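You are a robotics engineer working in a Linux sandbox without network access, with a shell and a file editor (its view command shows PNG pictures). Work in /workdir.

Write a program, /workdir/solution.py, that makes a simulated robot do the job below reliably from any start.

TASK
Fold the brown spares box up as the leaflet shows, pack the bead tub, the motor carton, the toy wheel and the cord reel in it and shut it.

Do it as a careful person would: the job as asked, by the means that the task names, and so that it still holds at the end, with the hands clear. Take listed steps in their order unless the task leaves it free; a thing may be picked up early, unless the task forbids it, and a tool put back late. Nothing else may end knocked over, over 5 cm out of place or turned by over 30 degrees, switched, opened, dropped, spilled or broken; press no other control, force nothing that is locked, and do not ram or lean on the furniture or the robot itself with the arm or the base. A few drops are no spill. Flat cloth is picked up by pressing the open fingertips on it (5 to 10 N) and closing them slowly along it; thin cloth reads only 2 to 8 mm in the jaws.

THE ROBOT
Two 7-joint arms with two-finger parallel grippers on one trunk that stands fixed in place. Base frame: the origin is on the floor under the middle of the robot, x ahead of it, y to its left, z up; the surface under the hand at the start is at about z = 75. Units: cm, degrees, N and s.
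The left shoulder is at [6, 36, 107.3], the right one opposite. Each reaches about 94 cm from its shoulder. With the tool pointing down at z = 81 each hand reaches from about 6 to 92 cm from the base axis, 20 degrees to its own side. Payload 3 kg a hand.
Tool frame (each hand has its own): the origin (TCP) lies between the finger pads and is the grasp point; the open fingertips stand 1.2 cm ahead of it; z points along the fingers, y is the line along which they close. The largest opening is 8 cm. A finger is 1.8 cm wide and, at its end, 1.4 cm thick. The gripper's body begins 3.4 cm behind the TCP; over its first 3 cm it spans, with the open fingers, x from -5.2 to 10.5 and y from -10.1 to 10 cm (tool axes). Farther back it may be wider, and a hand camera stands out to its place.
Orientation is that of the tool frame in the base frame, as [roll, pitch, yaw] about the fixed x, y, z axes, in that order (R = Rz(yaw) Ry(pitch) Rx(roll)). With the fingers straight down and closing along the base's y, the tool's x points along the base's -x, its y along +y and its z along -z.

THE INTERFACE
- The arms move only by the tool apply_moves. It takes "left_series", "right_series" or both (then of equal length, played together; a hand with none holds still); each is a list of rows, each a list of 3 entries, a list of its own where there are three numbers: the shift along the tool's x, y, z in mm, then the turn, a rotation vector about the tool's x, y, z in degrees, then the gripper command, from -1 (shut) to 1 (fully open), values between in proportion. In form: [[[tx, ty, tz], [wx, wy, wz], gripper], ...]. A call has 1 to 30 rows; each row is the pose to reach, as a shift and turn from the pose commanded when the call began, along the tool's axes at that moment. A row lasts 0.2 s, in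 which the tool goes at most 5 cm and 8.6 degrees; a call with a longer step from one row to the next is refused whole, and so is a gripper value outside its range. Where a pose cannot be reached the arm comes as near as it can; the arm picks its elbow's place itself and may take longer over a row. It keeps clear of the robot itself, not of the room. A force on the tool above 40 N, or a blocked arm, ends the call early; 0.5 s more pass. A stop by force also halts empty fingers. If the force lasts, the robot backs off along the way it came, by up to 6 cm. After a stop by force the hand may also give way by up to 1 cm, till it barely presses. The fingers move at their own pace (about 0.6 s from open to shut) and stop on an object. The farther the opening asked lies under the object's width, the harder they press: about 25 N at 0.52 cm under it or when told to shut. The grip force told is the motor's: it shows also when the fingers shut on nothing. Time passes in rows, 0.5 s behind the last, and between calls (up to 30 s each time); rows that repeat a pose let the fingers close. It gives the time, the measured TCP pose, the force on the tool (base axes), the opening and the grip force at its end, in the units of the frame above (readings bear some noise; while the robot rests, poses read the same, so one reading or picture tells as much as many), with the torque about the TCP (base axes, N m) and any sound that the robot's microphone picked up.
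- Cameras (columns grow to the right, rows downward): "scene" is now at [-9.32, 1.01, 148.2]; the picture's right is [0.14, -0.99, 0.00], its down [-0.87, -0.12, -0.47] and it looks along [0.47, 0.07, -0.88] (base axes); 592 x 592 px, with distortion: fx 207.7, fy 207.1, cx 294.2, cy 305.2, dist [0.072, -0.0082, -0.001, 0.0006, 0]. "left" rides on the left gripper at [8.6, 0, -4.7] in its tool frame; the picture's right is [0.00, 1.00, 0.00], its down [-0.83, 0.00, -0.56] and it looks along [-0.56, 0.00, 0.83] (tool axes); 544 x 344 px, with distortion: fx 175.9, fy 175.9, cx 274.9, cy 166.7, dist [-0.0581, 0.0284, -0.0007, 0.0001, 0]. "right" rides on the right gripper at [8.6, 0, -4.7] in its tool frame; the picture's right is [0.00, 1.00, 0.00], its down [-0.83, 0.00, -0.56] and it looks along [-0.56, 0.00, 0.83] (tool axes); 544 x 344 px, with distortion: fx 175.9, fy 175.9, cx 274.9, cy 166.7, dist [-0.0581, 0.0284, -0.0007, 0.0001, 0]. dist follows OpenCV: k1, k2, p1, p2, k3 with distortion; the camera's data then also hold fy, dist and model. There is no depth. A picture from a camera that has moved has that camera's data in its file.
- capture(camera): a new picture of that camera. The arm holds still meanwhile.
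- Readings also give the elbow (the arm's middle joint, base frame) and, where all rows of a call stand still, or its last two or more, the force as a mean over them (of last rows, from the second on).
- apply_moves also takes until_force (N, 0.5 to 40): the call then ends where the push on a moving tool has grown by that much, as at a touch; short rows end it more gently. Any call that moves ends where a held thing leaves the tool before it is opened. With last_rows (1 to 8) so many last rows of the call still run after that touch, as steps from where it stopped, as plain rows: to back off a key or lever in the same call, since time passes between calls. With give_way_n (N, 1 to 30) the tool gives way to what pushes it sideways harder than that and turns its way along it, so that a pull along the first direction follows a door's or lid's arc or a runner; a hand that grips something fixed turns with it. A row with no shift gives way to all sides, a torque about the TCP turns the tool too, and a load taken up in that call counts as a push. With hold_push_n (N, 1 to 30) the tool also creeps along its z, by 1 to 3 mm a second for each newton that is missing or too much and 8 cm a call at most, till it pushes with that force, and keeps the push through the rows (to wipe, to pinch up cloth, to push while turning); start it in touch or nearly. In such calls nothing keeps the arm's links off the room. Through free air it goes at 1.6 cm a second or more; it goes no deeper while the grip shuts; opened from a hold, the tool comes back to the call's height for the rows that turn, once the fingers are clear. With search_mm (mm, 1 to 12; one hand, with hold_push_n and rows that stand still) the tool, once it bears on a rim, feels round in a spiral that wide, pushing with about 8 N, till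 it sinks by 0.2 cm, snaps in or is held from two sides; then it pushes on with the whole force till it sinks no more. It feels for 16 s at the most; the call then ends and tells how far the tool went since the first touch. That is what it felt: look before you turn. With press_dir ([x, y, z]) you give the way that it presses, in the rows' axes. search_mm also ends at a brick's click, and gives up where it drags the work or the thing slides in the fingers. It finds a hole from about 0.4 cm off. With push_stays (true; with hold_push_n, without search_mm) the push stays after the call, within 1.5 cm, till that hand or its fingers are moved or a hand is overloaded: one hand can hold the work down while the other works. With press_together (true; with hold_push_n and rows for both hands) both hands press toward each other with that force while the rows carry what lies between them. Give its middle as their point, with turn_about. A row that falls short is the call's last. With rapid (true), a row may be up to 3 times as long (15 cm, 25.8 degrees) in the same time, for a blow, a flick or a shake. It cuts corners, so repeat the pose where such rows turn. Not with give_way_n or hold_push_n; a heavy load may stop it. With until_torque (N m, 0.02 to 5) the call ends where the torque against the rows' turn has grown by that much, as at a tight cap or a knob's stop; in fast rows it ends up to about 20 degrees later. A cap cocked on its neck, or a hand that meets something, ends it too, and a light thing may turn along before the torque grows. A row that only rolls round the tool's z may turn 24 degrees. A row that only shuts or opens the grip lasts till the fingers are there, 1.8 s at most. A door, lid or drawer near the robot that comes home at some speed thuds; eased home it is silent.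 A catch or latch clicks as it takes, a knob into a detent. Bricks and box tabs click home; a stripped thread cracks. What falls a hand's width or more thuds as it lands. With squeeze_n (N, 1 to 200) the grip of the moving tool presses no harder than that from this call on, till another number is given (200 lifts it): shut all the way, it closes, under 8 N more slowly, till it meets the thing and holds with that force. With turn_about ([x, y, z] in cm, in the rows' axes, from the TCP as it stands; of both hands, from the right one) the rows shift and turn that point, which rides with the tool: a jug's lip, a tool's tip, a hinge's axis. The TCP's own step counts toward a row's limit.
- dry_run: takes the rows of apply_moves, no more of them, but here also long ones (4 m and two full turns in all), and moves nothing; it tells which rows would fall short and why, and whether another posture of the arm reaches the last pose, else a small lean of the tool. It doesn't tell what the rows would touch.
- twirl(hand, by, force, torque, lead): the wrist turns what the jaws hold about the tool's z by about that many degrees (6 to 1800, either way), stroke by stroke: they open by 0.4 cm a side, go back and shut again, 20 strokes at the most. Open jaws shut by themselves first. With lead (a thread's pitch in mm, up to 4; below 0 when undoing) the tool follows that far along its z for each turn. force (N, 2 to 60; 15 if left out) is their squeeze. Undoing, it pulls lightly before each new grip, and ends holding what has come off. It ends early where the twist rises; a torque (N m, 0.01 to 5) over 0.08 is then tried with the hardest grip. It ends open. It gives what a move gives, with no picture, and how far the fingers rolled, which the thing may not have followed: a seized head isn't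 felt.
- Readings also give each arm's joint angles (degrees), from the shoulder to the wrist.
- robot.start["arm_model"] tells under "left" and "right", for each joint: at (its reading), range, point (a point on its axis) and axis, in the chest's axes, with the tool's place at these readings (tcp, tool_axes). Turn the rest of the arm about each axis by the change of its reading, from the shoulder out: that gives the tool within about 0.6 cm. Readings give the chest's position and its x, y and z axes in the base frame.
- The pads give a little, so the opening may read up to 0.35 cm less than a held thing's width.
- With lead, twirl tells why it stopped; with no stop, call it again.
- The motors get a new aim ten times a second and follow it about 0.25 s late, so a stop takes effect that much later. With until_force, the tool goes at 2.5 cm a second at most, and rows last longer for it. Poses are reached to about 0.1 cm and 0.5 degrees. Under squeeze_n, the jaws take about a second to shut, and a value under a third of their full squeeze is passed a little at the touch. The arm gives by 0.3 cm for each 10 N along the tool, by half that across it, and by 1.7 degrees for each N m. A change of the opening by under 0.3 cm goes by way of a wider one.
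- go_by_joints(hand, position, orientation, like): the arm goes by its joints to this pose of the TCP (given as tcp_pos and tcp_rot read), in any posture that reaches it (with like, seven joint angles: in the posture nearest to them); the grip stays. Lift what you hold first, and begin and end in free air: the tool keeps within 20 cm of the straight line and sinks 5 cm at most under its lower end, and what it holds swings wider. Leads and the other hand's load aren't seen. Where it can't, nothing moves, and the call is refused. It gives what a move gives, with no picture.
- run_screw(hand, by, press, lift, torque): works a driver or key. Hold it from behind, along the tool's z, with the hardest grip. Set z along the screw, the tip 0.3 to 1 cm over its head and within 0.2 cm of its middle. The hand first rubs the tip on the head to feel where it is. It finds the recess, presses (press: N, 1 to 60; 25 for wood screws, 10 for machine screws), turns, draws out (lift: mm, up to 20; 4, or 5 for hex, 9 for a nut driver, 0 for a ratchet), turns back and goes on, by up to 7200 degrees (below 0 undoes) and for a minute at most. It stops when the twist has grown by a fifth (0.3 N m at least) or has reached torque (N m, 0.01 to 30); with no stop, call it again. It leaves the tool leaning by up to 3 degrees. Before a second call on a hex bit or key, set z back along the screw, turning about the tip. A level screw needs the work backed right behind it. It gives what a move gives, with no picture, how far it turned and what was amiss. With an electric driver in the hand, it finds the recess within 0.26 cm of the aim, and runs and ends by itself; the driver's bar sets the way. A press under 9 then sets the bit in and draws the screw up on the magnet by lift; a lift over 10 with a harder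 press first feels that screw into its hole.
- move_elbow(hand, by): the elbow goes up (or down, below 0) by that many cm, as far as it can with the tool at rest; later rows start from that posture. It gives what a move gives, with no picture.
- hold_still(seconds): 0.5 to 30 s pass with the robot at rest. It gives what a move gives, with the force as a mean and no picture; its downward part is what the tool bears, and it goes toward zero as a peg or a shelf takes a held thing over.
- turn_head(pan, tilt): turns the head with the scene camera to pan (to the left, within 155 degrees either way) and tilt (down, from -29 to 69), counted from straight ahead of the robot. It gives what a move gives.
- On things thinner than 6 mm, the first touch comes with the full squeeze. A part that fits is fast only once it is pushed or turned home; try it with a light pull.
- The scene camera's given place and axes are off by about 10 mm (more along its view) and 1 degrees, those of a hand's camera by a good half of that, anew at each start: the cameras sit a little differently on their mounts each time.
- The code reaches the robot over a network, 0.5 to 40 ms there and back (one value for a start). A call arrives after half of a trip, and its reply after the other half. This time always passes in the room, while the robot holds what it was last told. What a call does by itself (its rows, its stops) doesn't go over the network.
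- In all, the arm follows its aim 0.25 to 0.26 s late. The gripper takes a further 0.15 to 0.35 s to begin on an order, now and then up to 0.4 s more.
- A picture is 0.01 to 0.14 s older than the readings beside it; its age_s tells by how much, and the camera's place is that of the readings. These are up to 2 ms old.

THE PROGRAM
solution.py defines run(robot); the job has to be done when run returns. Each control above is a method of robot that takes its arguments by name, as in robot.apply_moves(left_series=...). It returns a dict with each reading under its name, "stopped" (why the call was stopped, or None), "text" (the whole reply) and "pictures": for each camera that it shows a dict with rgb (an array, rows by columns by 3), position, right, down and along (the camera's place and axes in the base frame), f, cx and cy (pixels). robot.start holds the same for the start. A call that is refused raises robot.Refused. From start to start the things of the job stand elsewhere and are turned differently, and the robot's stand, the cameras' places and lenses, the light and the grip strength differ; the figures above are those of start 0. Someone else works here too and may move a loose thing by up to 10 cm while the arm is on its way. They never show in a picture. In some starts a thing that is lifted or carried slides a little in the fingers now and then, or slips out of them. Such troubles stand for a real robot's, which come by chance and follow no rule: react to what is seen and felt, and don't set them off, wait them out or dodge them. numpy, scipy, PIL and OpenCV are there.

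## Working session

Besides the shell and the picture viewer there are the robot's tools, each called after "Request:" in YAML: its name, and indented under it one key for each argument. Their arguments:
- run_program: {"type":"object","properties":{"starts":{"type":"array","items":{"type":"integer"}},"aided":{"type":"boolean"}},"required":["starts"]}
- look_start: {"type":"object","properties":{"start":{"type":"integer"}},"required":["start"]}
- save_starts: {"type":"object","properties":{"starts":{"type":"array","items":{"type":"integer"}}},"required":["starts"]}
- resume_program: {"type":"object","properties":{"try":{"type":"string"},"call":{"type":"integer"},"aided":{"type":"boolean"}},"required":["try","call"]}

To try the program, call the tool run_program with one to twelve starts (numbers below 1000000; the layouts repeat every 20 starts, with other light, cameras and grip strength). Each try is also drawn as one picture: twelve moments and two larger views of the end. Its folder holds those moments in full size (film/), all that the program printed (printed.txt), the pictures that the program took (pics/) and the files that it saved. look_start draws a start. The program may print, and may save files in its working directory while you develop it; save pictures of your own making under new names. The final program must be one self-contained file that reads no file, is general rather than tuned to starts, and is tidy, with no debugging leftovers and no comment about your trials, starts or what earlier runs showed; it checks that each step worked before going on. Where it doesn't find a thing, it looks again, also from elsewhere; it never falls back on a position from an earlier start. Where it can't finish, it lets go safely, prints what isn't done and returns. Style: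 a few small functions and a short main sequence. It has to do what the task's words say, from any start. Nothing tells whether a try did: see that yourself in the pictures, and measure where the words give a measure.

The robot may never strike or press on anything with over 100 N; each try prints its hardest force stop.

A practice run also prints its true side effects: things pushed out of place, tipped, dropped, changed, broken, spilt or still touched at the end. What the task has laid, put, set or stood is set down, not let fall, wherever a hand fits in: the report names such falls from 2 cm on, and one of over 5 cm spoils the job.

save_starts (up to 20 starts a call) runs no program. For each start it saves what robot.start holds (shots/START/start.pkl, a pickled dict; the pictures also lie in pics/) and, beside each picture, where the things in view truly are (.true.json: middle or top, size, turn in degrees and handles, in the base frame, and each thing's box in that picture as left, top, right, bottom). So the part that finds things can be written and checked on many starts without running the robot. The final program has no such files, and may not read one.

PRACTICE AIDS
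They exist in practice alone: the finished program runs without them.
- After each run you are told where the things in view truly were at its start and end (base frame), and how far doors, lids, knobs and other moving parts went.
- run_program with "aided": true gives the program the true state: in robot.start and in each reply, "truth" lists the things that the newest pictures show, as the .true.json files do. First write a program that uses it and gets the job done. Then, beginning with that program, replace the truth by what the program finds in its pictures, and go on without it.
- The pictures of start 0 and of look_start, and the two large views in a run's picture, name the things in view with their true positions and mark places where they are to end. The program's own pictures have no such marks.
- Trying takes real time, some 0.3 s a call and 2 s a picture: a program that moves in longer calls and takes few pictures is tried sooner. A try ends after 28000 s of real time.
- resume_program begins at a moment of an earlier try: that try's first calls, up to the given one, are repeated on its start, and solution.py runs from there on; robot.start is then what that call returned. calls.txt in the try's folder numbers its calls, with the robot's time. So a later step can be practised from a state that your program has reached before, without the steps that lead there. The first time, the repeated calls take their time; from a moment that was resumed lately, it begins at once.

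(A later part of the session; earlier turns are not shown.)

```bash
cd /workdir && cat src/c_things.py src/d_arms.py
```

```text
# name: tint of its top (red over green, red over blue), that patch's sides, height, width in the jaws
THINGS = {
    'bead tub': ((0.18, -0.7), (4.6, 4.6), 2.6, 4.6),
    'motor carton': ((-0.48, -1.0), (4.0, 5.6), 2.6, 4.0),
    'toy wheel': ((0.2, 1.4), (2.6, 2.8), 2.0, 5.4),
    'cord reel': ((0.8, 0.84), (3.8, 3.8), 2.6, 3.8)}


def spot(views, name, base=0.0, step=0.15):
    """A thing's (x, y, direction of its long side) by the colour of its top, or None."""
    tint, sides, height, _ = THINGS[name]
    grid = np.mgrid[15:95:step, -80:80:step, 0:1][..., 0].transpose(1, 2, 0)
    found = []
    for view in views:
        pixels = view.project(grid + (BENCH + base + height) * UP)
        seen = sample(np.dstack([view.red_green, view.red_blue]), pixels) / np.dot(tint, tint)
        mask = np.uint8((seen @ tint > 0.55) & (abs(seen @ (tint[1], -tint[0])) < 0.25))
        for blob in cv2.findContours(mask, cv2.RETR_EXTERNAL, cv2.CHAIN_APPROX_NONE)[0]:
            left, top, width, length = cv2.boundingRect(blob)
            if np.max(seen[top:top + length, left:left + width] @ tint) < 0.75:
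                continue
            corners = cv2.boxPoints(cv2.minAreaRect(blob))[:, ::-1] * step + grid[0, 0, :2]
            short, long = sorted(np.diff(corners[:3], axis=0), key=np.linalg.norm)
            misfit = abs(np.log((np.linalg.norm([short, long], axis=1) + step) / sides)).sum()
            if misfit < 0.8 and view.shows(pixels[blob[:, 0, 1], blob[:, 0, 0]], 3).all():
                found.append((misfit, *corners.mean(0), np.degrees(np.arctan2(*long[::-1]))))
    return vec(min(found)[1:]) if found else None


def bench_edge(views):
    """The x of the bench's front edge, along which runs a pale yellow strip."""
    grid = np.mgrid[15:55:0.1, -50:50:0.5, 0:1][..., 0].transpose(1, 2, 0) + BENCH * UP
    yellow = []
    for view in views:
        pixels = view.project(grid)
        hidden = (sample(view.brown, pixels) > 0.3) | ~view.shows(pixels, 3)
        yellow.append(np.ma.array(sample(view.red_blue - 2.5 * view.red_green, pixels), mask=hidden))
    profile = np.ma.median(np.ma.hstack(yellow), axis=1).filled(0)
    strip = np.minimum(*[np.correlate(profile, np.repeat(weights, [8, 24, 8]))
                         for weights in ([-1 / 8, 1 / 24, 0], [0, 1 / 24, -1 / 8])])
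    expect(strip.max() > 0.025, 'the edge of the bench was not found')
    return grid[np.argmax(strip) + 8, 0, 0]


# ---------------------------------------------------------------- moving

class Arms:
    """Both hands. A waypoint is (point, tool axes, opening); None keeps what was there."""

    def __init__(self, robot):
        self.robot, self.readings = robot, dict(robot.start)
        self.aim = {hand: (*self.pose(hand), self.width(hand)) for hand in HANDS}
        self.tints, self.mounts = {}, {hand: np.zeros(6) for hand in HANDS}
        self.heard = ''

    def pose(self, hand):
        turn = Rotation.from_euler('xyz', self.readings[hand + '_tcp_rot'], degrees=True)
        return vec(self.readings[hand + '_tcp_pos']), turn.as_matrix()

    def width(self, hand):
        return min(self.readings[hand + '_width'], 8)

    def force(self, hand):
        return vec(self.readings[hand + '_ft_force'])

    def note(self, reply):
        self.readings.update(reply)
        self.heard += reply['text'].partition('heard:')[2].partition('\n')[0]
        if 'commanded pose is now' in reply['text']:
            self.aim = {hand: (*self.pose(hand), self.aim[hand][2]) for hand in HANDS}
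        return reply['stopped']

    def rows(self, paths, speed, turn):
        """The paths cut into steps of 0.2 s, each a waypoint for every hand that moves."""
        rows = [{hand: self.aim[hand] for hand in paths}]
        for goals in zip(*paths.values()):
            legs = {}
            for hand, goal in zip(paths, goals):
                start = rows[-1][hand]
                point, axes, opening = (a if b is None else b for a, b in zip(start, goal))
                swing = Rotation.from_matrix(start[1].T @ axes).as_rotvec(degrees=True)
                legs[hand] = start, point - start[0], swing, opening
            seconds = max(max(np.linalg.norm(shift) / speed, np.linalg.norm(swing) / turn)
                          for _, shift, swing, _ in legs.values())
            for k in np.linspace(0, 1, int(seconds / 0.2) + 2)[1:]:
                rows.append({hand: (start[0] + k * shift, start[1] @ Rotation.from_rotvec(
                    k * swing, degrees=True).as_matrix(), opening)
                    for hand, (start, shift, swing, opening) in legs.items()})
        return rows[1:]

    def relative(self, hand, waypoint):
        (origin, axes, _), (point, new_axes, opening) = self.aim[hand], waypoint
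        swing = Rotation.from_matrix(axes.T @ new_axes).as_rotvec(degrees=True)
        return [((point - origin) @ axes * 10).tolist(), swing.tolist(), float(opening / 4 - 1)]

    def move(self, paths, speed=20, turn=42, load=False, exact=True, **options):
        """Follow {hand: waypoints}. True if a touch, or the loss of a load, ended it early."""
        rows = self.rows(paths, speed, turn)
        while rows:
            batch = rows[:30]
            series = {f'{hand}_series': [self.relative(hand, row[hand]) for row in batch]
                      for hand in paths}
            self.aim.update(batch[-1])
            stopped = self.note(self.robot.apply_moves(**series, **options))
            if stopped and 'left the tool' in stopped and not load:
                row = int(re.search(r'row (\d+)', stopped)[1])
                return self.move({hand: [r[hand] for r in rows[min(row, len(rows) - 1):]]
                                  for hand in paths}, speed, turn, load, exact, **options)
            if stopped:
                expect('limit' not in stopped and 'blocked' not in stopped, 'a hand met something')
                return True
            for hand in paths:
                self.check_arrival(hand, exact)
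            rows = rows[30:]
        return False

    def check_arrival(self, hand, exact):
        (point, axes), (aim_point, aim_axes, opening) = self.pose(hand), self.aim[hand]
        short = np.linalg.norm(point - aim_point) - 0.04 * np.linalg.norm(self.force(hand))
        if short > 0.8 or np.degrees(Rotation.from_matrix(axes.T @ aim_axes).magnitude()) > 7:
            self.aim[hand] = point, axes, opening
            expect(not exact, f'the {hand} arm did not reach its pose')

    def go(self, hand, *path, **options):
        return self.move({hand: path}, **options)

    def shift(self, hand, by, **options):
        return self.go(hand, (self.aim[hand][0] + by, None, None), **options)

    def grip(self, hand, opening, newtons=200):
        self.go(hand, (None, None, opening), squeeze_n=newtons)

    def wait(self, seconds):
        self.note(self.robot.hold_still(seconds=seconds))

    def station(self, places, opening=8):
        """Take {hand: (point, camera direction)} fingers down, in the arms' natural posture."""
        self.move({hand: [(point, None, opening)] for hand, (point, _) in places.items()},
                  speed=24, exact=False)
        for hand, (point, camera) in places.items():
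            axes = frame(-UP, camera)
            self.note(self.robot.go_by_joints(
                hand=hand, position=point.tolist(), like=[0, 0, 0, 130, 0, 50, 0],
                orientation=Rotation.from_matrix(axes).as_euler('xyz', degrees=True).tolist()))
            self.aim[hand] = point, axes, opening

    def rise(self, height, hands=HANDS):
        """Straight up to at least that height over the bench."""
        points = {hand: self.aim[hand][0] for hand in hands}
        self.move({hand: [(np.maximum(point, (-np.inf, -np.inf, BENCH + height)), None, None)]
                   for hand, point in points.items()}, exact=False)

    def look(self, hands=HANDS):
        views = []
        for hand in hands:
            picture = self.robot.capture(camera=hand)['pictures'][hand]
            views.append(View(picture, hand, self.tints.get(hand)))
            views[-1].mount, self.tints[hand] = self.mounts[hand], views[-1].bench_tint
        return views


def overlook(arms, middle, height=26, apart=18):
    """A picture from each hand, the two side by side over that point."""
    arms.rise(height - 4)
    arms.station({hand: (vec(middle[0], middle[1] + s * apart, BENCH + height), -U)
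                  for hand, s in HANDS.items()})
    return arms.look()


def survey(arms):
    """Find the blank and the bench's edge, and learn how the hand cameras sit."""
    for x in (38, 46, 32):
        views = overlook(arms, (x, 0), 37, 22)
        box = find_blank(views)
        middle = box.point(0, 6, 0)
        views += overlook(arms, middle - 3 * U)
        arms.move({hand: [(middle + (-5, 17 * s, 19), frame(-UP, rot(UP, -85 * s) @ -U), None)]
                   for hand, s in HANDS.items()})
        views += arms.look()
        box, share = fit(views, box, calibrate=True)
        if share > 0.55:
            arms.mounts = {view.hand: view.mount for view in views}
            return box, bench_edge(views[-2:])
    raise Stuck('the flat box was not found')


def locate(arms, box, **loose):
    """Look at the box and return it with its present place and crease angles."""
    loose = {name: 12 if kind(name) in loose else 3 for name in PANELS if name != 'floor'}
    for height in (26, 34, 30):
        views = overlook(arms, box.point(0, 6, 0) - 2 * U, height)
        found, share = fit(views, box, loose)
        if share < 0.6:
            rough = search(views, box, 12, 1, np.arange(-30, 31, 5))
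            found, share = max((found, share), fit(views, rough, loose), key=lambda f: f[1])
        if share > 0.4:
            return found
    raise Stuck('the box was not found again')
```

```bash
cd /workdir && cat src/e_fold.py
```

```text
# ---------------------------------------------------------------- folding

def fingertips(box, point, out, lean, camera, opening=None):
    """Fingers side by side across `out`, the hand leaning that way, their lowest edge at point."""
    z, face = -out * sin(lean) - UP * cos(lean), -out * cos(lean) + UP * sin(lean)
    return box.tool(vec(point) - 1.2 * z + 0.9 * np.sign(lean) * face, z, camera * out, opening)


def levering(box, crease, out, length, angle, lean, overlap=1.3):
    """The fingers' flank under the free edge of a panel that stands at that angle."""
    z, face = -out * sin(lean) - UP * cos(lean), -out * cos(lean) + UP * sin(lean)
    along, normal = out * cos(angle) + UP * sin(angle), -out * sin(angle) + UP * cos(angle)
    tips = vec(crease) + (UP - normal) * CARD / 2
    if angle <= 90 - lean:
        tips += length * along + overlap * z - 0.9 * face
    else:
        reach = length - overlap + np.interp(angle, (90, 140), (0, 0.18))
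        tips += reach * along - 0.9 * face * np.sign(face @ normal)
    return box.tool(tips - 1.2 * z, z, -out)


def rolled(box, point, out, roll, opening, offset):
    """Fingers closing along `out` and rolled toward it; point lies offset from their tips' middle."""
    z, across = out * sin(roll) - UP * cos(roll), out * cos(roll) + UP * sin(roll)
    return box.tool(vec(point) - 1.2 * z - offset * across, z, U, opening)


def moved(waypoint, by):
    return waypoint[0] + by, *waypoint[1:]


def hold_down(arms, hand, waypoint, newtons):
    arms.go(hand, moved(waypoint, 5 * UP), moved(waypoint, 0.6 * UP), speed=15)
    arms.go(hand, moved(waypoint, -0.03 * newtons * UP), speed=3)
    expect(arms.force(hand)[2] > 4, 'the card is not under the holding hand')


def expect_card(arms, hand, what):
    expect(0.12 < arms.width(hand) < 1.5, f'the {what} is not between the fingers')


def lay_at_edge(arms, box, goal):
    """Slide the blank between both hands till one side juts out over the bench's edge."""
    for _ in range(4):
        near, far = list(HANDS)[::1 if box.yaw < 0 else -1]

        def cage(place, z, gap):
            return {hand: [place.tool((s * (14.87 + gap), 4, z + 1.2), -UP, U, 8)]
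                    for hand, s in ((near, 1), (far, -1))}

        arms.move(cage(box, 14, 1.5))
        arms.move(cage(box, 1, 1.5))
        arms.move(cage(box, 0.15, 1.2), speed=2)
        arms.move(cage(box, 0.15, -0.06), speed=2)
        for k in span(0, 1, 0.15)[1:]:
            arms.move(cage(box.toward(goal, k), 0.15, -0.06), speed=6, turn=20)
        arms.move(cage(goal, 0.15, 1))
        box = locate(arms, goal)
        if abs(box.x - goal.x) < 0.6 and abs(box.y - goal.y) < 3 and abs(box.yaw) < 3:
            return box
    raise Stuck('the flat box could not be slid to the edge')


def raise_near_side(arms, box):
    """Tilt the blank to start the far side's crease, then fold the near side up."""
    holder, folder = box.front_hand, box.lid_hand
    side = lambda angle: levering(box, (8.65, 2, 0), U, 5.32, angle, 32)
    tilt = lambda angle: levering(box, (-8.65, 2, 0), U, 22.62, angle, np.interp(box.x, (42, 56), (32, 40)))
    arms.move({holder: [fingertips(box, (-14, -4, 12), -V, 0, 1), fingertips(box, (-11.5, -4, 8), -U, 10, 1)],
               folder: [fingertips(box, (17, 2, 12), V, 0, 1), fingertips(box, (17, 2, 6), U, 32, -1)]})
    arms.go(folder, moved(side(-2), 2 * box.axes @ U), side(-2), speed=8)
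    hold_down(arms, holder, fingertips(box, (-11.5, -4, CARD), -U, 10, 1, 4.4), 22)
    arms.go(folder, *map(tilt, span(0, 44, 3)), speed=12)
    arms.go(folder, *map(tilt, span(42, 0, 3)), side(-2), speed=15)
    arms.shift(holder, 4 * UP, speed=6)
    hold_down(arms, holder, fingertips(box, (-7, 0, CARD), -U, 10, 1, 8), 22)
    arms.go(folder, *map(side, span(0, 90)), speed=8)
    arms.go(folder, *map(side, span(90, 153, 2)), speed=3)
    arms.wait(15)
    arms.go(folder, *map(side, span(153, 70)), speed=10)
    return box.folded({('side', 1): 86, ('side', -1): 13, ('ear', 1, 1): -10, ('ear', 1, -1): -10})


def raise_far_side(arms, box):
    """Fold the far side up against a hand behind the near one, then push the box onto the bench."""
    folder, stop = box.front_hand, box.lid_hand
    side = lambda angle: levering(box, (-8.65, 0, 0), -U, 5.32, angle, 10,
                                  np.interp(angle, (12, 25), (0.7, 1.3)))
    behind = lambda u, z: fingertips(box, (u, 3, z), U, 21, 1)
    ready = moved(side(12), -box.axes @ U)
    arms.move({stop: [behind(14, 10), behind(14, CARD), behind(10.6, 0.12)],
               folder: [moved(ready, 10 * UP), moved(ready, 1.5 * UP), ready]}, speed=12)
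    arms.go(folder, *map(side, span(12, 130)), speed=8)
    arms.go(folder, *map(side, span(132, 150, 2)))
    arms.wait(15)
    arms.go(folder, *map(side, span(150, 70)), speed=10)
    arms.shift(folder, box.axes @ (-1, -4, 12))
    arms.go(stop, behind(3.6, CARD), speed=6)
    arms.shift(stop, 3 * box.axes @ U)
    return box.at(*box.point(-6.8, 0, 0)[:2], box.yaw).folded({('side', -1): 85})


def fold_ears(arms, box, end):
    """Swing both ears at one end inward."""
    folder, holder = (box.front_hand, box.lid_hand)[::-end]
    rest = lambda z: fingertips(box, (0, 20 if end < 0 else -17, z), -end * V, 0, 1, 8)
    arms.move({folder: [fingertips(box, (0, 14 * end, 14), end * V, 0, 1)], holder: [rest(8)]})
    hold_down(arms, holder, rest(CARD), 14)
    for s in (-end, end):
        def ear(angle, z=4.3, aside=0, opening=None):
            along = end * V * cos(angle) - s * U * sin(angle)
            return box.tool(vec(s * (8.65 + aside), end * 7.82, z) + 4.6 * along, -UP, along, opening)

        arms.go(folder, ear(0, 10, 1, 4.5), ear(0, 4.3, 1), ear(0), speed=15)
        arms.grip(folder, 0)
        expect_card(arms, folder, 'ear')
        arms.go(folder, *map(ear, span(0, 135, 8)))
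        arms.go(folder, *map(ear, span(135, 152, 2)))
        arms.wait(6)
        expect_card(arms, folder, 'ear')
        arms.go(folder, *map(ear, span(152, 88, 8)))
        arms.grip(folder, 3)
        arms.go(folder, ear(88, 10))
    return box.folded({('ear', 1, end): 88, ('ear', -1, end): 88})


def raise_front(arms, box):
    """Lift the box by its near side, get a fingertip under the front panel and stand it up."""
    folder, holder = box.front_hand, box.lid_hand
    wall = lambda aside, z, opening=None: box.tool((8.65 + aside, 2, z), -UP, V, opening)
    front = lambda angle: levering(box, (1, -8.15, 0), -V, 11.05, angle, 38)
    low = lambda v, z=CARD: fingertips(box, (1, v, z), -V, 38, -1, 0)
    arms.move({holder: [wall(1, 10, 4.5)], folder: [fingertips(box, (1, -20, 10), U, 0, 1, 0)]})
    arms.move({holder: [wall(0.3, 10), wall(0.3, 2.8), wall(0, 2.8)],
               folder: [low(-24, 6), low(-23), low(-23)]}, speed=15)
    arms.grip(holder, 0)
    expect_card(arms, holder, 'side wall')
    arms.go(holder, wall(0, 9), speed=8)
    arms.go(folder, low(-19.5), speed=6)
    arms.move({folder: [front(14), front(20)], holder: [wall(0, 6), wall(0, 2.6)]}, speed=5)
    arms.go(folder, *map(front, span(20, 90)), speed=10)
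    arms.go(folder, *map(front, span(90, 30)), speed=12)
    arms.shift(folder, -4 * box.axes @ V)
    arms.grip(holder, 4.5)
    return box.folded({'front': 40})


def forward(angle):
    """Direction of a front panel that is folded up by that angle in all."""
    return -V * cos(angle) + UP * sin(angle)


def inner_crease(front, top):
    return vec(0, -8.15, CARD / 2) + 5.3 * forward(front) + 0.67 * forward(front + top)


def crease_inner_wall(arms, box):
    """Pinch the inner wall and bend it over, so that it will roll at its own creases."""
    hand = box.front_hand
    under = lambda angle, reach: rolled(
        box, vec(0, -8.15, CARD / 2) + reach * forward(angle), -V, -25, 3, 1.5)
    pinch = lambda front, top, angle, reach=3.2: box.tool(
        inner_crease(front, top) + reach * forward(angle), -forward(angle), U)
    lid = fingertips(box, (0, 22, CARD), V, 15, 1, 8)
    arms.move({hand: [moved(under(33, 9.3), box.axes @ by) for by in ((0, -3, 6), (0, -1, 0))],
               box.lid_hand: [moved(lid, 10 * UP)] * 2})
    hold_down(arms, box.lid_hand, lid, 15)
    arms.go(hand, under(33, 10), under(45, 9.6), under(55, 9), pinch(65, 0, 65), speed=8)
    arms.grip(hand, 0)
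    expect_card(arms, hand, 'inner wall')
    arms.go(hand, *[pinch(np.interp(a, (65, 100), (65, 35)), np.interp(a, (65, 80), (0, 12)), a)
                    for a in span(65, 135, 5)], speed=6, turn=25)
    arms.wait(4)
    arms.go(hand, *[pinch(40, 4, a) for a in span(130, 90, 5)])
    arms.grip(hand, 4.3)
    arms.go(hand, pinch(40, 4, 90, 8))


def seat_tabs(arms, box):
    """With the double wall loosely between the fingers, press on its top till the tabs click."""
    hand, z = box.front_hand, 2.0
    seat = lambda z, roll=0: box.tool((0, -7.82, z), -UP * cos(roll) - V * sin(roll), U, 0)
    arms.heard = ''
    arms.go(hand, *[seat(3)] * 6, seat(2.4), speed=1.5, squeeze_n=9)
    for roll in (0, 2, 4, 6, 8, 8, 4, 8, 2, 6, 9, 6):
        arms.go(hand, seat(z, roll), speed=1, turn=8, squeeze_n=4)
        if 'click' in arms.heard:
            break
        z -= min(0.25, 0.03 * (34 - arms.force(hand)[2]))
    arms.go(hand, seat(2.6), speed=3)
    arms.grip(hand, 3)
    expect('click' in arms.heard, 'the tabs did not click')


def roll_front(arms, box):
    """Roll the inner wall over the ears and lock it."""
    hand, gap = box.front_hand, 4.3

    def tuck(angle):
        front, top = np.interp(angle, (85, 160), (40, 90)), np.interp(angle, (85, 160, 200, 265), (3, 8, 13, 70))
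        roll, normal = np.interp(angle, (190, 240), (-20, 0)), forward(angle - 90)
        point = inner_crease(front, top) + 3.5 * forward(angle) + normal * CARD / 2
        if angle < 200:
            point += 0.7 * abs(normal @ forward(roll)) * normal
            return rolled(box, point, -V, roll, gap, -gap / 2 - 0.7)
        opening = min(gap, (point[1] + 8.35) / cos(roll))
        return rolled(box, point, -V, roll, opening, -opening / 2)

    crease_inner_wall(arms, box)
    arms.go(hand, *[moved(tuck(85), box.axes @ (0, -2, z)) for z in (5, 0)], speed=15)
    arms.go(hand, *map(tuck, span(85, 265, 4)), speed=5)
    arms.shift(box.lid_hand, 3 * UP)
    seat_tabs(arms, box)
    return box.folded({'front': 90, 'top': 80, 'inner': 100})


def front_wall(box, z=3.4, opening=None, pitch=0):
    """The grip on the finished front wall, with the tray pitched about that wall's foot."""
    turn = rot(U, pitch)
    return box.tool(vec(0, -8.3, 0) + turn @ (0, 0.48, z), turn @ -UP, U, opening)


def grasp_front_wall(arms, box):
    arms.go(box.front_hand, front_wall(box, 11, 3.5), front_wall(box), speed=15)
    arms.grip(box.front_hand, 0, 10)
    expect_card(arms, box.front_hand, 'front wall')


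def raise_back(arms, box):
    """Tip the tray, get a fingertip under the lid and stand it up with the back wall."""
    holder, folder = box.front_hand, box.lid_hand
    low = lambda v, z=CARD: fingertips(box, (0, v, z), V, 38, -1, 0)
    back = lambda angle: levering(box, (0, 8.17, 0), V, 24.9, angle, 38, 2)
    arms.go(folder, fingertips(box, (0, 28, 10), U, 0, 1, 0), low(36, 8), low(35.5))
    grasp_front_wall(arms, box)
    arms.go(holder, front_wall(box, pitch=13))
    arms.go(folder, low(31.5), speed=8)
    arms.move({holder: [front_wall(box)], folder: [back(8)]}, speed=6)
    arms.go(folder, *map(back, span(8, 108)), speed=14)
    arms.wait(5)
    arms.go(folder, *map(back, span(108, 35)), speed=14)
    arms.shift(folder, box.axes @ (0, 4, 3))
    arms.go(folder, fingertips(box, (0, 34, 26), U, 0, 1, 6))
    arms.grip(holder, 3)
    return box.folded({'back': 40, 'lid': 7})


def lid_axes(slope):
    """Along the lid and out of its inner face."""
    return V * cos(slope) + UP * sin(slope), -V * sin(slope) + UP * cos(slope)


def fold_flap(arms, box):
    hand = box.lid_hand

    def flap(angle, reach, aside=0, opening=None, slope=35):
        along, inward = lid_axes(slope)
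        way = lambda a: along * cos(a) + inward * sin(a)
        crease = vec(0, 8.17, CARD / 2) + 20.55 * along
        return box.tool(crease + reach * way(angle) + aside * way(angle + 90), -way(angle), U, opening)

    grasp_front_wall(arms, box)
    arms.go(hand, box.tool((0, 28, 28), -UP, U), flap(45, 5, -3.6, 8, 56), flap(45, 1.3, -3.6, 8, 52))
    arms.go(hand, *[flap(45, 1.3, -3.6, 8, slope) for slope in span(52, 35)], speed=8)
    arms.go(hand, *[flap(45, 1.5, -w / 2, w) for w in span(7.2, 0, 0.5)], *[flap(45, 1.6)] * 4)
    expect_card(arms, hand, 'flap')
    arms.go(hand, *[flap(angle, 1.6) for angle in span(45, 110)])
    arms.go(hand, *[flap(angle, 1.6, slope=38) for angle in span(110, 55)])
    arms.go(hand, *[flap(55, 1.6, slope=slope) for slope in [*span(38, 70), *span(70, 48)]], speed=14)
    arms.grip(hand, 3)
    arms.grip(box.front_hand, 3)
    arms.go(hand, flap(55, 9, slope=48))
    return box.folded({'back': 41, 'flap': 54})


def turn_box(arms, box, goal):
    """Slide the box round by a side wall."""
    hand = box.lid_hand
    wall = lambda place, z, opening=None: place.tool((8.65, -1.5, z), -UP, V, opening)
    arms.station({box.front_hand: (vec(goal.x - 4, 34 * box.side, BENCH + 32), -U)})
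    arms.go(hand, wall(box, 26, 3), wall(box, 4.5), speed=15)
    arms.grip(hand, 0)
    expect_card(arms, hand, 'side wall')
    arms.go(hand, *[wall(box.toward(goal, k), 4.7) for k in span(0, 1, 0.15)], wall(goal, 4.5),
            speed=10, turn=30)
    expect_card(arms, hand, 'side wall')
    arms.grip(hand, 2.5)
    return box.toward(goal, 1)


def wing(box, s, angle, reach, aside=0, opening=None, slope=47):
    """Fingers pointing at a wing's crease from that angle."""
    along, inward = lid_axes(slope)
    way = lambda a: s * U * cos(a) + inward * sin(a)
    crease = vec(s * 8.2, 8.17, CARD / 2) + 15 * along
    return box.tool(crease + reach * way(angle) + aside * way(angle + 90), -way(angle), along, opening)


def jaws(box, s, reach, upper, gap, angle=-2):
    """Open fingers at a wing's crease, the upper one's face that far above the wing's line."""
    return wing(box, s, angle, reach + 1.2, upper - gap / 2, gap)


def fold_wing(arms, box, hand, s):
    """Swing the pinched wing in, then take it with the lid between the jaws and press it flat."""
    arms.go(hand, *[wing(box, s, angle, 1.6) for angle in [*span(28, 112), *span(112, 50)]])
    arms.go(hand, *[jaws(box, s, 0.4, 1.7, 3.4, 50)] * 4, jaws(box, s, 7, 1.7, 3.4, 50), speed=12)
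    arms.go(hand, jaws(box, s, 9, 1.5, 4.2, 30), jaws(box, s, 5, 0.5, 4.2))
    arms.go(hand, *[jaws(box, s, *step) for step in (
        (2.4, 0.5, 4.2), (1.5, 1.4, 4.2), (0.2, 2.2, 4.2), (-1, 2.3, 4.2), (-2.5, 2, 3.6))], speed=3)
    arms.go(hand, *[(jaws(box, s, -2.5, 2 - 1.6 * k, 3.6 - 2.8 * k)[0], None, 0)
                    for k in (0, 0, 0.25, 0.5, 0.75, 1, 1, 1)], squeeze_n=20)
    expect(0.42 < arms.width(hand) < 1, 'a wing is not folded flat between the fingers')
    arms.wait(1.5)
    arms.go(hand, *[jaws(box, s, -2.5, 1.6, 2)] * 3, jaws(box, s, -4.4, 1.6, 2), speed=3, squeeze_n=200)


def fold_wings(arms, box):
    """Pinch both wings and fold them one by one, while the other hand steadies the lid."""
    hands = {1: box.front_hand, -1: box.lid_hand}
    both = lambda path, **options: arms.move({hand: path(s) for s, hand in hands.items()}, **options)
    slope = box.folds['back'] + box.folds['lid'] * 2 / 3 - 2
    arms.station({hand: (box.point(s * 24, 10, 26), -U) for s, hand in hands.items()})
    both(lambda s: [wing(box, s, 45, reach, -3.6, 8, slope + 8) for reach in (6, 1.3)])
    both(lambda s: [wing(box, s, 45, 1.3, -3.6, 8, slope)], speed=6)
    both(lambda s: [wing(box, s, 45, 1.5, -w / 2, w, slope) for w in [*span(7.2, 0, 0.5), 0, 0, 0, 0]])
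    for hand in HANDS:
        expect_card(arms, hand, 'wing')
    both(lambda s: [wing(box, s, angle, 1.6) for angle in span(45, 28)], speed=6)
    for s, hand in hands.items():
        fold_wing(arms, box, hand, s)
    both(lambda s: [(jaws(box, s, -4.4 + 2 * k, 1.6 + 3.8 * k, 2 + 4.5 * k)[0], None, 6.5)
                    for k in (0, 0.3, 0.6, 1, 1, 1)])
    both(lambda s: [jaws(box, s, 5, 5.4, 6.5), moved(jaws(box, s, 9, 5.4, 6.5), 4 * UP)], speed=8)
    return box.folded({('wing', 1): 98, ('wing', -1): 98})


def shut_lid(arms, box):
    """Tip the lid over with the wings inside, guide the flap behind the front wall, press down."""
    guide, pusher = box.front_hand, box.lid_hand

    def before(v, z):
        along, camera = V * sin(62) - UP * cos(62), V * cos(62) + UP * sin(62)
        return box.tool(vec(0, v, z) - 1.2 * along - 0.9 * camera, along, camera, 4)

    def behind(v, z, roll=45, outer=1):
        return rolled(box, (0, v, z), V, -roll, 8, -4 - 1.4 * outer)

    def on_lid(slope, reach):
        along, outward = lid_axes(180 - slope)
        _, v, z = vec(0, 8.17, 5.45) + reach * along - outward * CARD / 2
        return behind(v, z, np.clip(slope, 33, 45), slope > 45)

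    low = lambda slope: behind(1.7, 5.6 + 6.5 * sin(slope) / cos(slope), 33, 0)
    arms.station({guide: (box.point(0, -18, 25), box.axes @ V), pusher: (box.point(0, 36, 25), box.axes @ U)})
    arms.move({guide: [before(-13, 12), before(-10, 4.5), before(-8.4, 4.5)],
               pusher: [behind(30, 18), behind(28, 9), behind(26, 9)]}, speed=12)
    arms.go(pusher, behind(12, 9), speed=8)
    jammed = arms.go(pusher, behind(9, 9.6), on_lid(70, 4.8), on_lid(60, 5.4), on_lid(52, 5.9), on_lid(46, 6.2),
                     on_lid(44, 5.6), on_lid(38, 6.4), on_lid(33, 7), low(28), low(23), until_force=20)
    expect(not jammed, 'the wings did not go into the box')
    arms.go(guide, before(-12, 4.5), before(-12, 11), speed=8)
    arms.go(guide, before(-8.5, 11), before(-7.2, 10), before(-6.4, 9.1), before(-5.8, 8.6), speed=3)
    arms.move({guide: [before(-6.4, 7.6)], pusher: [low(11)]}, speed=1.5)
    arms.go(guide, before(-12, 8.5), speed=5)
    jammed = arms.go(pusher, low(-1.5), speed=1.5, until_force=20)
    expect(not jammed, 'the flap did not go into the box')
    arms.shift(pusher, box.axes @ (0, 2, 3), speed=6)
    return box.folded({'back': 89, 'lid': 91, 'flap': 88})
```

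```bash
cd /workdir && cat src/f_pack.py src/g_main.py; cat build.py; cat dbg.py; cat rest.py; cat lg.sh
```

```text
# ---------------------------------------------------------------- packing

PLACES = {'motor carton': (3.7, -3.2), 'toy wheel': (-3.1, -3.3),
          'bead tub': (3.3, 2.8), 'cord reel': (-3.5, 2.8)}
GRASP = 2.05


def find_things(arms, edge, names):
    things = {}
    for x, apart in ((edge + 4, 24), (edge + 14, 40), (edge - 4, 36)):
        views = overlook(arms, (x, 0), 37, apart)
        seen = {name: spot(views, name) for name in names if name not in things}
        things |= {name: place for name, place in seen.items() if place is not None}
        if len(things) == len(names):
            return things
    raise Stuck('not found: ' + ', '.join(name for name in names if name not in things))


def above(place, z, yaw, opening=None):
    """Fingers down over a place; at yaw 0 they close along y."""
    return vec(*place[:2], BENCH + z), frame(-UP, rot(UP, yaw) @ -U), opening


def distance(point, start, end):
    """From a point to a stretch, on the bench."""
    way = end[:2] - start[:2]
    share = np.clip((point[:2] - start[:2]) @ way / (way @ way + 1e-9), 0, 1)
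    return np.linalg.norm(start[:2] + share * way - point[:2])


def grasp_yaw(name, things):
    """Across the carton's short side; for a round thing, wherever the fingers have room."""
    place = things[name]
    if name == 'motor carton':
        return (place[2] + 90) % 180 - 90

    def room(yaw):
        jaws = 4.5 * vec(-sin(yaw), cos(yaw))
        return min([7] + [distance(things[other], place[:2] - jaws, place[:2] + jaws)
                          for other in things if other != name])

    return max((0, 30, -30, 60, -60, 85), key=room)


def pick_up(arms, name, things):
    """Look from close above and grip the thing. The hand that holds it, or None."""
    hand = 'left' if things[name][1] > 0 else 'right'
    arms.rise(16, [hand])
    arms.go(hand, above(things[name][:2] + (6, 0), 16, 0, 8))
    place = spot(arms.look([hand]), name)
    if place is None:
        return None
    moved_far, things[name] = np.linalg.norm((place - things[name])[:2]) > 3, place
    if moved_far:
        return pick_up(arms, name, things)
    width, yaw = THINGS[name][3], grasp_yaw(name, things)
    arms.go(hand, above(place, 10, yaw, width + 2.2), above(place, 5, yaw))
    if not arms.go(hand, above(place, GRASP, yaw), until_force=4):
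        arms.grip(hand, 0)
        if holds(arms, hand, name):
            return hand
    arms.grip(hand, width + 2.2)
    return None


def holds(arms, hand, name):
    return -0.9 < arms.width(hand) - THINGS[name][3] < 0.4


def set_down(arms, hand, name, path):
    """Carry the thing along the path and lower it till it stands. False if it got away."""
    *way, last = path
    arms.go(hand, *way, moved(last, 0.9 * UP), speed=12, load=True)
    held = holds(arms, hand, name)
    if held:
        arms.go(hand, moved(last, -0.2 * UP), speed=1.5, until_force=2.5)
    arms.grip(hand, THINGS[name][3] + 0.7)
    arms.rise(9, [hand])
    return held


def carrying_height(name, things, goal):
    clear = all(distance(things[other], things[name], goal) > 8.5 for other in things if other != name)
    return GRASP + (1.2 if clear else 3.4)


def transfer(arms, edge, name, things, route):
    """Take a thing where route() leads, looking for it anew whenever it gets away."""
    for _ in range(5):
        hand = pick_up(arms, name, things)
        if hand and set_down(arms, hand, name, route(hand)):
            return
        things |= find_things(arms, edge, [name])
    raise Stuck(f'the {name} could not be carried')


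def clear_bench(arms, edge, box, goal):
    """Move the things aside where they lie in the way of the blank or of the folding hands."""
    def in_the_way(place):
        swept = [box.toward(goal, k).local(vec(*place[:2], BENCH)) for k in span(0, 1, 0.1)]
        return abs(place[1]) < 46 or any(abs(u) < 19 and -24 < v < 38 for u, v, _ in swept)

    def route(hand):
        start, others = things[name], [things[other][:2] for other in things if other != name]
        free = [vec(edge + x, HANDS[hand] * y) for x in range(7, 32, 2) for y in (48, 52, 56)]
        free = [p for p in free if not in_the_way(p) and np.linalg.norm(p - others, axis=1).min() > 9]
        expect(free, f'there is no room to put the {name} aside')
        place = min(free, key=lambda p: np.linalg.norm(p - start[:2]) + abs(p[1]))
        z = carrying_height(name, things, place)
        things[name] = vec(*place, 0)
        return [(vec(*start[:2], BENCH + z), None, None), above(place, z, 0), above(place, GRASP, 0)]

    things = find_things(arms, edge, THINGS)
    for name in sorted(things, key=lambda name: -abs(things[name][1])):
        if in_the_way(things[name]):
            transfer(arms, edge, name, things, route)


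def pack(arms, edge, box):
    """Lift each thing over a side wall onto its place, while the lid points at the robot."""
    def route(hand):
        (u, v), start, side = PLACES[name], things[name], HANDS[hand] * box.side
        over = lambda u, v, z: above(box.point(u, v, 0), GRASP + z, box.yaw + 90 * box.side)
        z = carrying_height(name, things, box.point(22 * side, -3, 0))
        return [(vec(*start[:2], BENCH + z), None, None), over(22 * side, -3, z - GRASP),
                over(18 * side, -3, 6.4), over(u, -3, 6.4), over(u, v, 6.4), over(u, v, CARD)]

    things = find_things(arms, edge, THINGS)
    for name in PLACES:
        transfer(arms, edge, name, things, route)
        box = locate(arms, box)
        del things[name]
    return box


# ---------------------------------------------------------------- the job

def job(arms):
    box, edge = survey(arms)
    at_edge = box.at(edge + 10.85, 6 * box.side, 0)
    clear_bench(arms, edge, box, at_edge)
    box = lay_at_edge(arms, locate(arms, box), at_edge)
    box = locate(arms, raise_near_side(arms, box), side=1, ear=1)
    box = locate(arms, raise_far_side(arms, box), side=1, ear=1)
    box = locate(arms, fold_ears(arms, box, -1), ear=1)
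    box = locate(arms, fold_ears(arms, box, 1), ear=1)
    box = locate(arms, raise_front(arms, box), front=1)
    box = locate(arms, roll_front(arms, box))
    box = locate(arms, raise_back(arms, box), back=1, lid=1)
    box = locate(arms, fold_flap(arms, box), back=1, lid=1, flap=1)
    box = locate(arms, turn_box(arms, box, box.at(max(edge + 11, 48), 0, -90 * box.side)), back=1, lid=1)
    box = locate(arms, fold_wings(arms, box), back=1, lid=1, wing=1)
    box = pack(arms, edge, box)
    box = locate(arms, turn_box(arms, box, box.at(edge + 15, 0, 0)), back=1, lid=1)
    box = locate(arms, shut_lid(arms, box), back=1, lid=1)


def run(robot):
    arms = Arms(robot)
    try:
        job(arms)
    except (Stuck, robot.Refused) as trouble:
        print('Not done:', trouble)
# build.py [final | quiet | RUN CALL 'job body']
import sys,glob
src=''.join(open(f).read() for f in sorted(glob.glob('/workdir/src/*.py')))
a=sys.argv[1:]
if a[:1]!=['final']:
    src+=open('/workdir/dbg.py').read()
    if a[:1]==['quiet']: src+='VERBOSE=False\n'
    elif a:
        log=open(glob.glob(f'/workdir/runs/{a[0]}*/**/log.txt',recursive=True)[0]).read().split('\n')
        st=[l.split() for l in log if l.startswith('@@') and int(l.split()[1])<=int(a[1])][-1]
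        src+=f"STATE={st[2]!r}; CALL={a[1]}\ndef job(arms):\n    box,edge=restore(arms)\n"+''.join('    '+l+'\n' for l in a[2].split('\n'))
open('/workdir/solution.py','w').write(src); compile(src,'s','exec')

# ======== debugging wrapper (not part of the final program)
import sys, time, pickle, base64
np.set_printoptions(precision=1,suppress=True,linewidth=220)
SHORT={'left side':'LS','right side':'RS','left front ear':'LFE','right front ear':'RFE','left back ear':'LBE','right back ear':'RBE','front wall':'FW','wall top':'WT','inner wall':'IW','back wall':'BW','lid':'LID','left lid wing':'LW','right lid wing':'RW','lid flap':'FL'}
class Log:
    def __init__(s,robot): s.r=robot; s.start=robot.start; s.Refused=robot.Refused; s.n=0; s.T={}; s.box=None; s.last={}; s.shown={}; s.take(robot.start)
    def take(s,r):
        s.last={**s.last,**r}
        for t in r.get('truth',[]) or []: s.T[t['name'].replace('brown spares box ','')]=t
    def state(s):
        out={}
        for n,t in s.T.items():
            if n in SHORT: out[SHORT[n]]=f"{t['now']:.0f}"
            elif n=='brown spares box': out['box']=f"{t['centre']},{t['yaw']:.0f},{t['tilt']}".replace(' ','')
            elif n in THINGS: out[n.split()[1]]=f"{t['centre']},{t['tilt']}".replace(' ','')
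        new=' '.join(f'{k}={v}' for k,v in sorted(out.items()) if s.shown.get(k)!=v and not (v.lstrip('-').isdigit() and k in s.shown and abs(int(v)-int(s.shown[k]))<2))
        for kv in new.split(): s.shown[kv.split('=')[0]]=kv.split('=')[1]
        return new
    def __getattr__(s,name):
        def call(**kw):
            f=sys._getframe(1)
            while f.f_code.co_name in ('move','go','shift','grip','wait','look','rise','<lambda>','<listcomp>','hold_down'): f=f.f_back
            r=getattr(s.r,name)(**kw); s.n+=1; s.take(r); L=s.last
            hands=[h for h in HANDS if h+'_series' in kw or kw.get('hand')==h]
            info=' '.join(f"{h[0].upper()}{(s.box.local(vec(L[h+'_tcp_pos'])) if s.box else vec(L[h+'_tcp_pos']))}f{np.linalg.norm(L[h+'_ft_force']):.0f}w{L[h+'_width']:.2f}" for h in hands)
            heard=r['text'].partition('heard:')[2].partition('\n')[0]
            line=f"{s.n} {f.f_code.co_name}:{f.f_lineno} {name[:3]} {' '.join(info.split())} {s.state()} {'HEARD'+heard if heard else ''} {'STOP '+r['stopped'][:110] if r.get('stopped') else ''}"
            if JOINTS: line+=' '+' '.join(str(np.round(L[h+'_joint angles']).astype(int).tolist()).replace(' ','') for h in hands)
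            s.lines.append(line)
            if ('STOP' in line and 'as was asked' not in line and not ('left the tool' in line and 'set_down' not in line)) or (heard and 'click' not in heard): print(line)
            return r
        return call
    lines=[]
JOINTS=True
_fit,_locate,_survey,_spot=fit,locate,survey,spot
def fit(*a,**k):
    r=_fit(*a,**k); LOG.share=r[1]; return r
def report(tag,box,arms):
    t=LOG.T.get('brown spares box'); LOG.box=box
    err=vec(box.x-t['centre'][0],box.y-t['centre'][1],(box.yaw-t['yaw']+90)%180-90) if t else ''
    m={'FW':'front','WT':'top','IW':'inner','BW':'back','LID':'lid','FL':'flap'}
    for c,s in (('R',box.side),('L',-box.side)): m|={c+'S':('side',s),c+'W':('wing',s),c+'FE':('ear',s,-1),c+'BE':('ear',s,1)}
    tr={SHORT[n]:t['now'] for n,t in LOG.T.items() if n in SHORT}
    ch=' '.join(f"{k}{box.folds[v]:.0f}"+(f"/{tr[k]:.0f}" if k in tr else '') for k,v in m.items() if (k in tr and abs(tr[k]-box.folds[v])>5) or abs(box.folds[v]-LOG.__dict__.get('prev',{}).get(v,0))>8)
    LOG.prev=box.folds
    line=f"{LOG.n} {tag} {vec(box.x,box.y,box.yaw)} e{err} sh{LOG.share:.2f} {ch}"; LOG.lines.append('## '+line)
    if VERBOSE: print(line)
    LOG.lines.append('@@ %d '%LOG.n+base64.b64encode(pickle.dumps((box.x,box.y,box.yaw,box.side,box.folds,arms.tints,arms.mounts,LOG.edge))).decode())
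def locate(arms,*a,**k):
    box=_locate(arms,*a,**k); report('at',box,arms); return box
def survey(arms):
    r=_survey(arms); LOG.edge=r[1]; report(f'edge {r[1]:.1f}',r[0],arms); return r
def spot(views,name,*a,**k):
    p=_spot(views,name,*a,**k); t=LOG.T.get(name)
    LOG.lines.append(f"## spot {name} {p} err {np.array2string(vec(*(p[:2]-t['centre'][:2]),(p[2]-t['yaw']+90)%180-90),precision=2) if t and p is not None else ''}"); return p
_Stuck_init=Stuck.__init__
def _init(s,m): _Stuck_init(s,m); LOG.lines.append('!! '+m); print(LOG.n,'!!',m)
Stuck.__init__=_init
_arr=Arms.check_arrival
def check_arrival(self,hand,exact):
    want=self.aim[hand]
    try: _arr(self,hand,exact)
    except Stuck:
        print('  short',want[0]-self.aim[hand][0],np.degrees(Rotation.from_matrix(want[1].T@self.aim[hand][1]).magnitude()).round(),LOG.lines[-2],[l for l in self.readings['text'].split('\n') if not l.startswith(('left','right','chest','head','t:'))])
        LOG.r.apply_moves(**{hand+'_series':[[[0,0,0],[0,0,0],self.aim[hand][2]/4-1]]}) if 0 else 0
        print('  ',LOG.r.dry_run(**{hand+'_series':[[[0,0,0],[0,0,0],1],[[0,0,.1],[0,0,0],1]]})['text'],LOG.r.dry_run(**{hand+'_series':[self.relative(hand,want)]})['text'],self.readings['left_elbow'],self.readings['right_elbow']); raise
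Arms.check_arrival=check_arrival
_run=run
def restore(arms):
    x,y,yaw,side,folds,arms.tints,arms.mounts,LOG.edge=pickle.loads(base64.b64decode(STATE)); LOG.box=Box(x,y,yaw,side,folds); LOG.prev=folds; LOG.n=CALL
    return LOG.box,LOG.edge
def run(robot):
    global LOG
    LOG=Log(robot)
    try: _run(LOG)
    finally: open('log.txt','w').write('\n'.join(LOG.lines)+'\n')
VERBOSE=True
# rest.py RUN CALL FROM [TO]: resume with the job's lines from the one containing FROM
import sys,subprocess
L=[l[4:] for l in open('/workdir/src/g_main.py').read().split('def job(arms):\n')[1].split('\n\n')[0].split('\n')]
i=[k for k,l in enumerate(L) if sys.argv[3] in l][0]; j=[k for k,l in enumerate(L) if sys.argv[4] in l and k>=i][0]+1 if len(sys.argv)>4 else None
subprocess.run(['python3','/workdir/build.py',sys.argv[1],sys.argv[2],'\n'.join(L[i:j])])
#!/bin/bash
# lg.sh RUN [from [to]] : the log without the looking calls
grep -v '^@@' /workdir/runs/$1*/log.txt | grep -v " overlook:\| station:" | awk -v a=${2:-0} -v b=${3:-9999} '{n=($1=="##"||$1=="!!")?n:$1} n>=a&&n<=b' | sed 's/ app / /; s/STOP stopped in/STOP/; s/the force on the tool changed by as.*/touch/; s/  */ /g' | cut -c1-${W:-210}
```

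```bash
cd /workdir && ls runs | tail -8; W=200 ./lg.sh 076_start26 300 | tail -30; echo; W=200 ./lg.sh 076_start38 295 | tail -25
```

```text
072_start26
073_start34
074_start38
075_start38
076_start21
076_start26
076_start34
076_start38
300 pick_up:930 L[-47.9 -3.7 2. ]f2w3.93 carton=[52.2,48.2,76.3],0 [2,26,-14,139,20,17,-29]
301 set_down:944 L[ 3.7 -3.1 3.3]f1w3.94 carton=[51.5,-3.5,77.5],1 [51,36,-9,114,11,31,33]
302 set_down:947 L[ 3.7 -3.2 2.4]f1w3.94 carton=[51.6,-3.5,76.6],1 STOP row 4 (left hand): touch
303 set_down:948 L[ 3.7 -3.2 2.4]f1w4.73 box=[48.4,0.0,75.1],90,0 carton=[51.6,-3.7,76.6],0 [50,38,-9,113,11,30,33]
304 set_down:949 L[ 3.7 -3.2 9.1]f1w4.73 [52,29,-11,115,9,36,35]
## 310 at [48.6 0.1 89.5] e[ 0.2 0.1 -0.5] sh0.91 LFE84/90
311 pick_up:919 R[17.8 8. 26. ]f1w7.96 [15,-24,13,152,7,51,23]
312 pick_up:920 R[ 50. -22.4 16. ]f1w7.96 [-8,30,-5,101,3,49,-14]
313 pick_up:921 cap 
## spot toy wheel [ 65.1 -50.3 0. ] err [ 0.1 0.2 -40. ]
314 pick_up:928 R[ 50.3 -17.1 5. ]f1w7.57 [-9,34,-4,113,4,33,-16]
315 pick_up:929 R[ 50.4 -17. 2.1]f1w7.57 [-10,38,-4,112,4,30,-17]
316 pick_up:930 R[ 50.3 -17. 2. ]f0w5.04 wheel=[65.0,-50.4,76.0],0 [-10,38,-4,112,4,30,-17]
317 set_down:944 R[-3.2 -3.2 5. ]f1w5.04 wheel=[51.7,3.2,78.9],0 [34,34,6,115,-7,32,46]
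318 set_down:944 R[-3.1 -3.3 3.2]f1w5.04 wheel=[51.7,3.2,77.2],0 [34,36,6,114,-7,30,46]
319 set_down:947 R[-3.1 -3.3 2.3]f0w5.04 wheel=[51.7,3.1,76.3],0 STOP row 4 (right hand): touch
320 set_down:948 R[-3.1 -3.3 2.3]f1w6.09 box=[48.4,0.1,75.1],90,0 carton=[51.6,-3.6,76.6],0 wheel=[51.7,3.2,76.3],0 [34,37,6,114,-7,30,46]
321 set_down:949 R[-3.1 -3.2 9. ]f1w6.09 [32,29,9,116,-8,36,46]
## 327 at [48.6 0.2 89.6] e[ 0.2 0.1 -0.4] sh0.93 LFE84/90
328 pick_up:919 L[-17.9 8.1 26. ]f0w7.99 [18,-23,9,152,5,51,24]
329 pick_up:920 L[-47.3 0.6 16. ]f1w7.99 [0,-2,-16,149,-1,34,-14]
330 pick_up:921 cap 
## spot bead tub [ 42.3 48.1 135. ] err [ 0.14 0.06 34. ]
331 pick_up:928 L[-47.7 6.6 4.9]f2w6.76 tub=[42.8,41.9,76.3],0 [-3,11,-12,158,12,12,-27]
332 pick_up:929 L[-47.8 6.6 3.8]f1w6.76 tub=[42.8,41.3,76.3],0 STOP row 1 (left hand): touch
333 pick_up:933 L[-47.8 6.6 3.8]f1w6.76 [-5,14,-10,157,14,10,-29]
!! the left arm did not reach its pose

295 set_down:948 L[ 3.7 -3.2 2.4]f0w4.74 box=[56.7,0.6,75.1],91,0 carton=[60.1,4.2,76.6],0 [31,40,0,108,0,32,31]
296 set_down:949 L[ 3.6 -3.2 9.3]f0w4.74 [31,32,0,110,0,38,31]
## 302 at [ 56.9 0.6 -88.7] e[ 0.2 -0. 0.3] sh0.94 
303 pick_up:919 R[-18.2 8.5 26. ]f1w8.01 [3,-10,19,139,4,50,20]
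304 pick_up:920 R[-48.5 -10. 16. ]f1w8.01 [-14,25,3,109,-2,46,-10]
305 pick_up:921 cap 
## spot toy wheel [ 62.3 -47.9 180. ] err [ 0.03 0.2 37. ]
306 pick_up:928 R[-48.6 -4.4 5. ]f1w7.58 [-14,30,2,121,-2,29,-10]
307 pick_up:929 R[-48.6 -4.3 2. ]f1w7.58 [-14,34,2,120,-3,26,-10]
308 pick_up:930 R[-48.5 -4.4 2. ]f0w5.07 wheel=[62.3,-47.8,76.0],1 [-14,34,2,120,-3,26,-10]
309 set_down:944 R[-3.1 -3.3 3.4]f1w5.07 wheel=[60.3,-2.5,77.4],1 [26,40,6,106,-6,34,35]
310 set_down:947 R[-3.1 -3.3 2.3]f1w5.07 BW=39 wheel=[60.2,-2.5,76.3],1 STOP row 4 (right hand): touch
311 set_down:948 R[-3.1 -3.3 2.3]f1w6.09 box=[56.8,0.4,75.1],91,0 carton=[60.1,4.3,76.6],0 wheel=[60.2,-2.8,76.3],0 [26,41,5,106,-7,33,35]
312 set_down:949 R[-3.2 -3.2 9.1]f1w6.09 [26,33,6,108,-6,39,34]
## 318 at [ 56.9 0.4 -88.8] e[ 0.1 -0. 0.2] sh0.95 
319 pick_up:919 L[18.2 7.7 26. ]f1w7.98 [3,-10,18,140,4,50,19]
320 pick_up:920 L[ 47. -14.2 16. ]f1w7.98 [-13,29,3,103,-2,48,-9]
321 pick_up:921 cap 
## spot bead tub [64.4 48.1 90. ] err [ 0.15 0. -90. ]
322 pick_up:928 L[47.6 -8.5 5. ]f0w6.81 tub=[64.7,53.5,76.3],0 [-14,33,2,116,-2,31,-10]
323 pick_up:929 L[47.5 -8.4 3.8]f1w6.81 tub=[64.8,54.0,76.3],0 STOP row 1 (left hand): touch
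324 pick_up:933 L[47.5 -8.4 3.8]f2w6.81 [-14,34,2,116,-2,30,-10]
!! the left arm did not reach its pose
```

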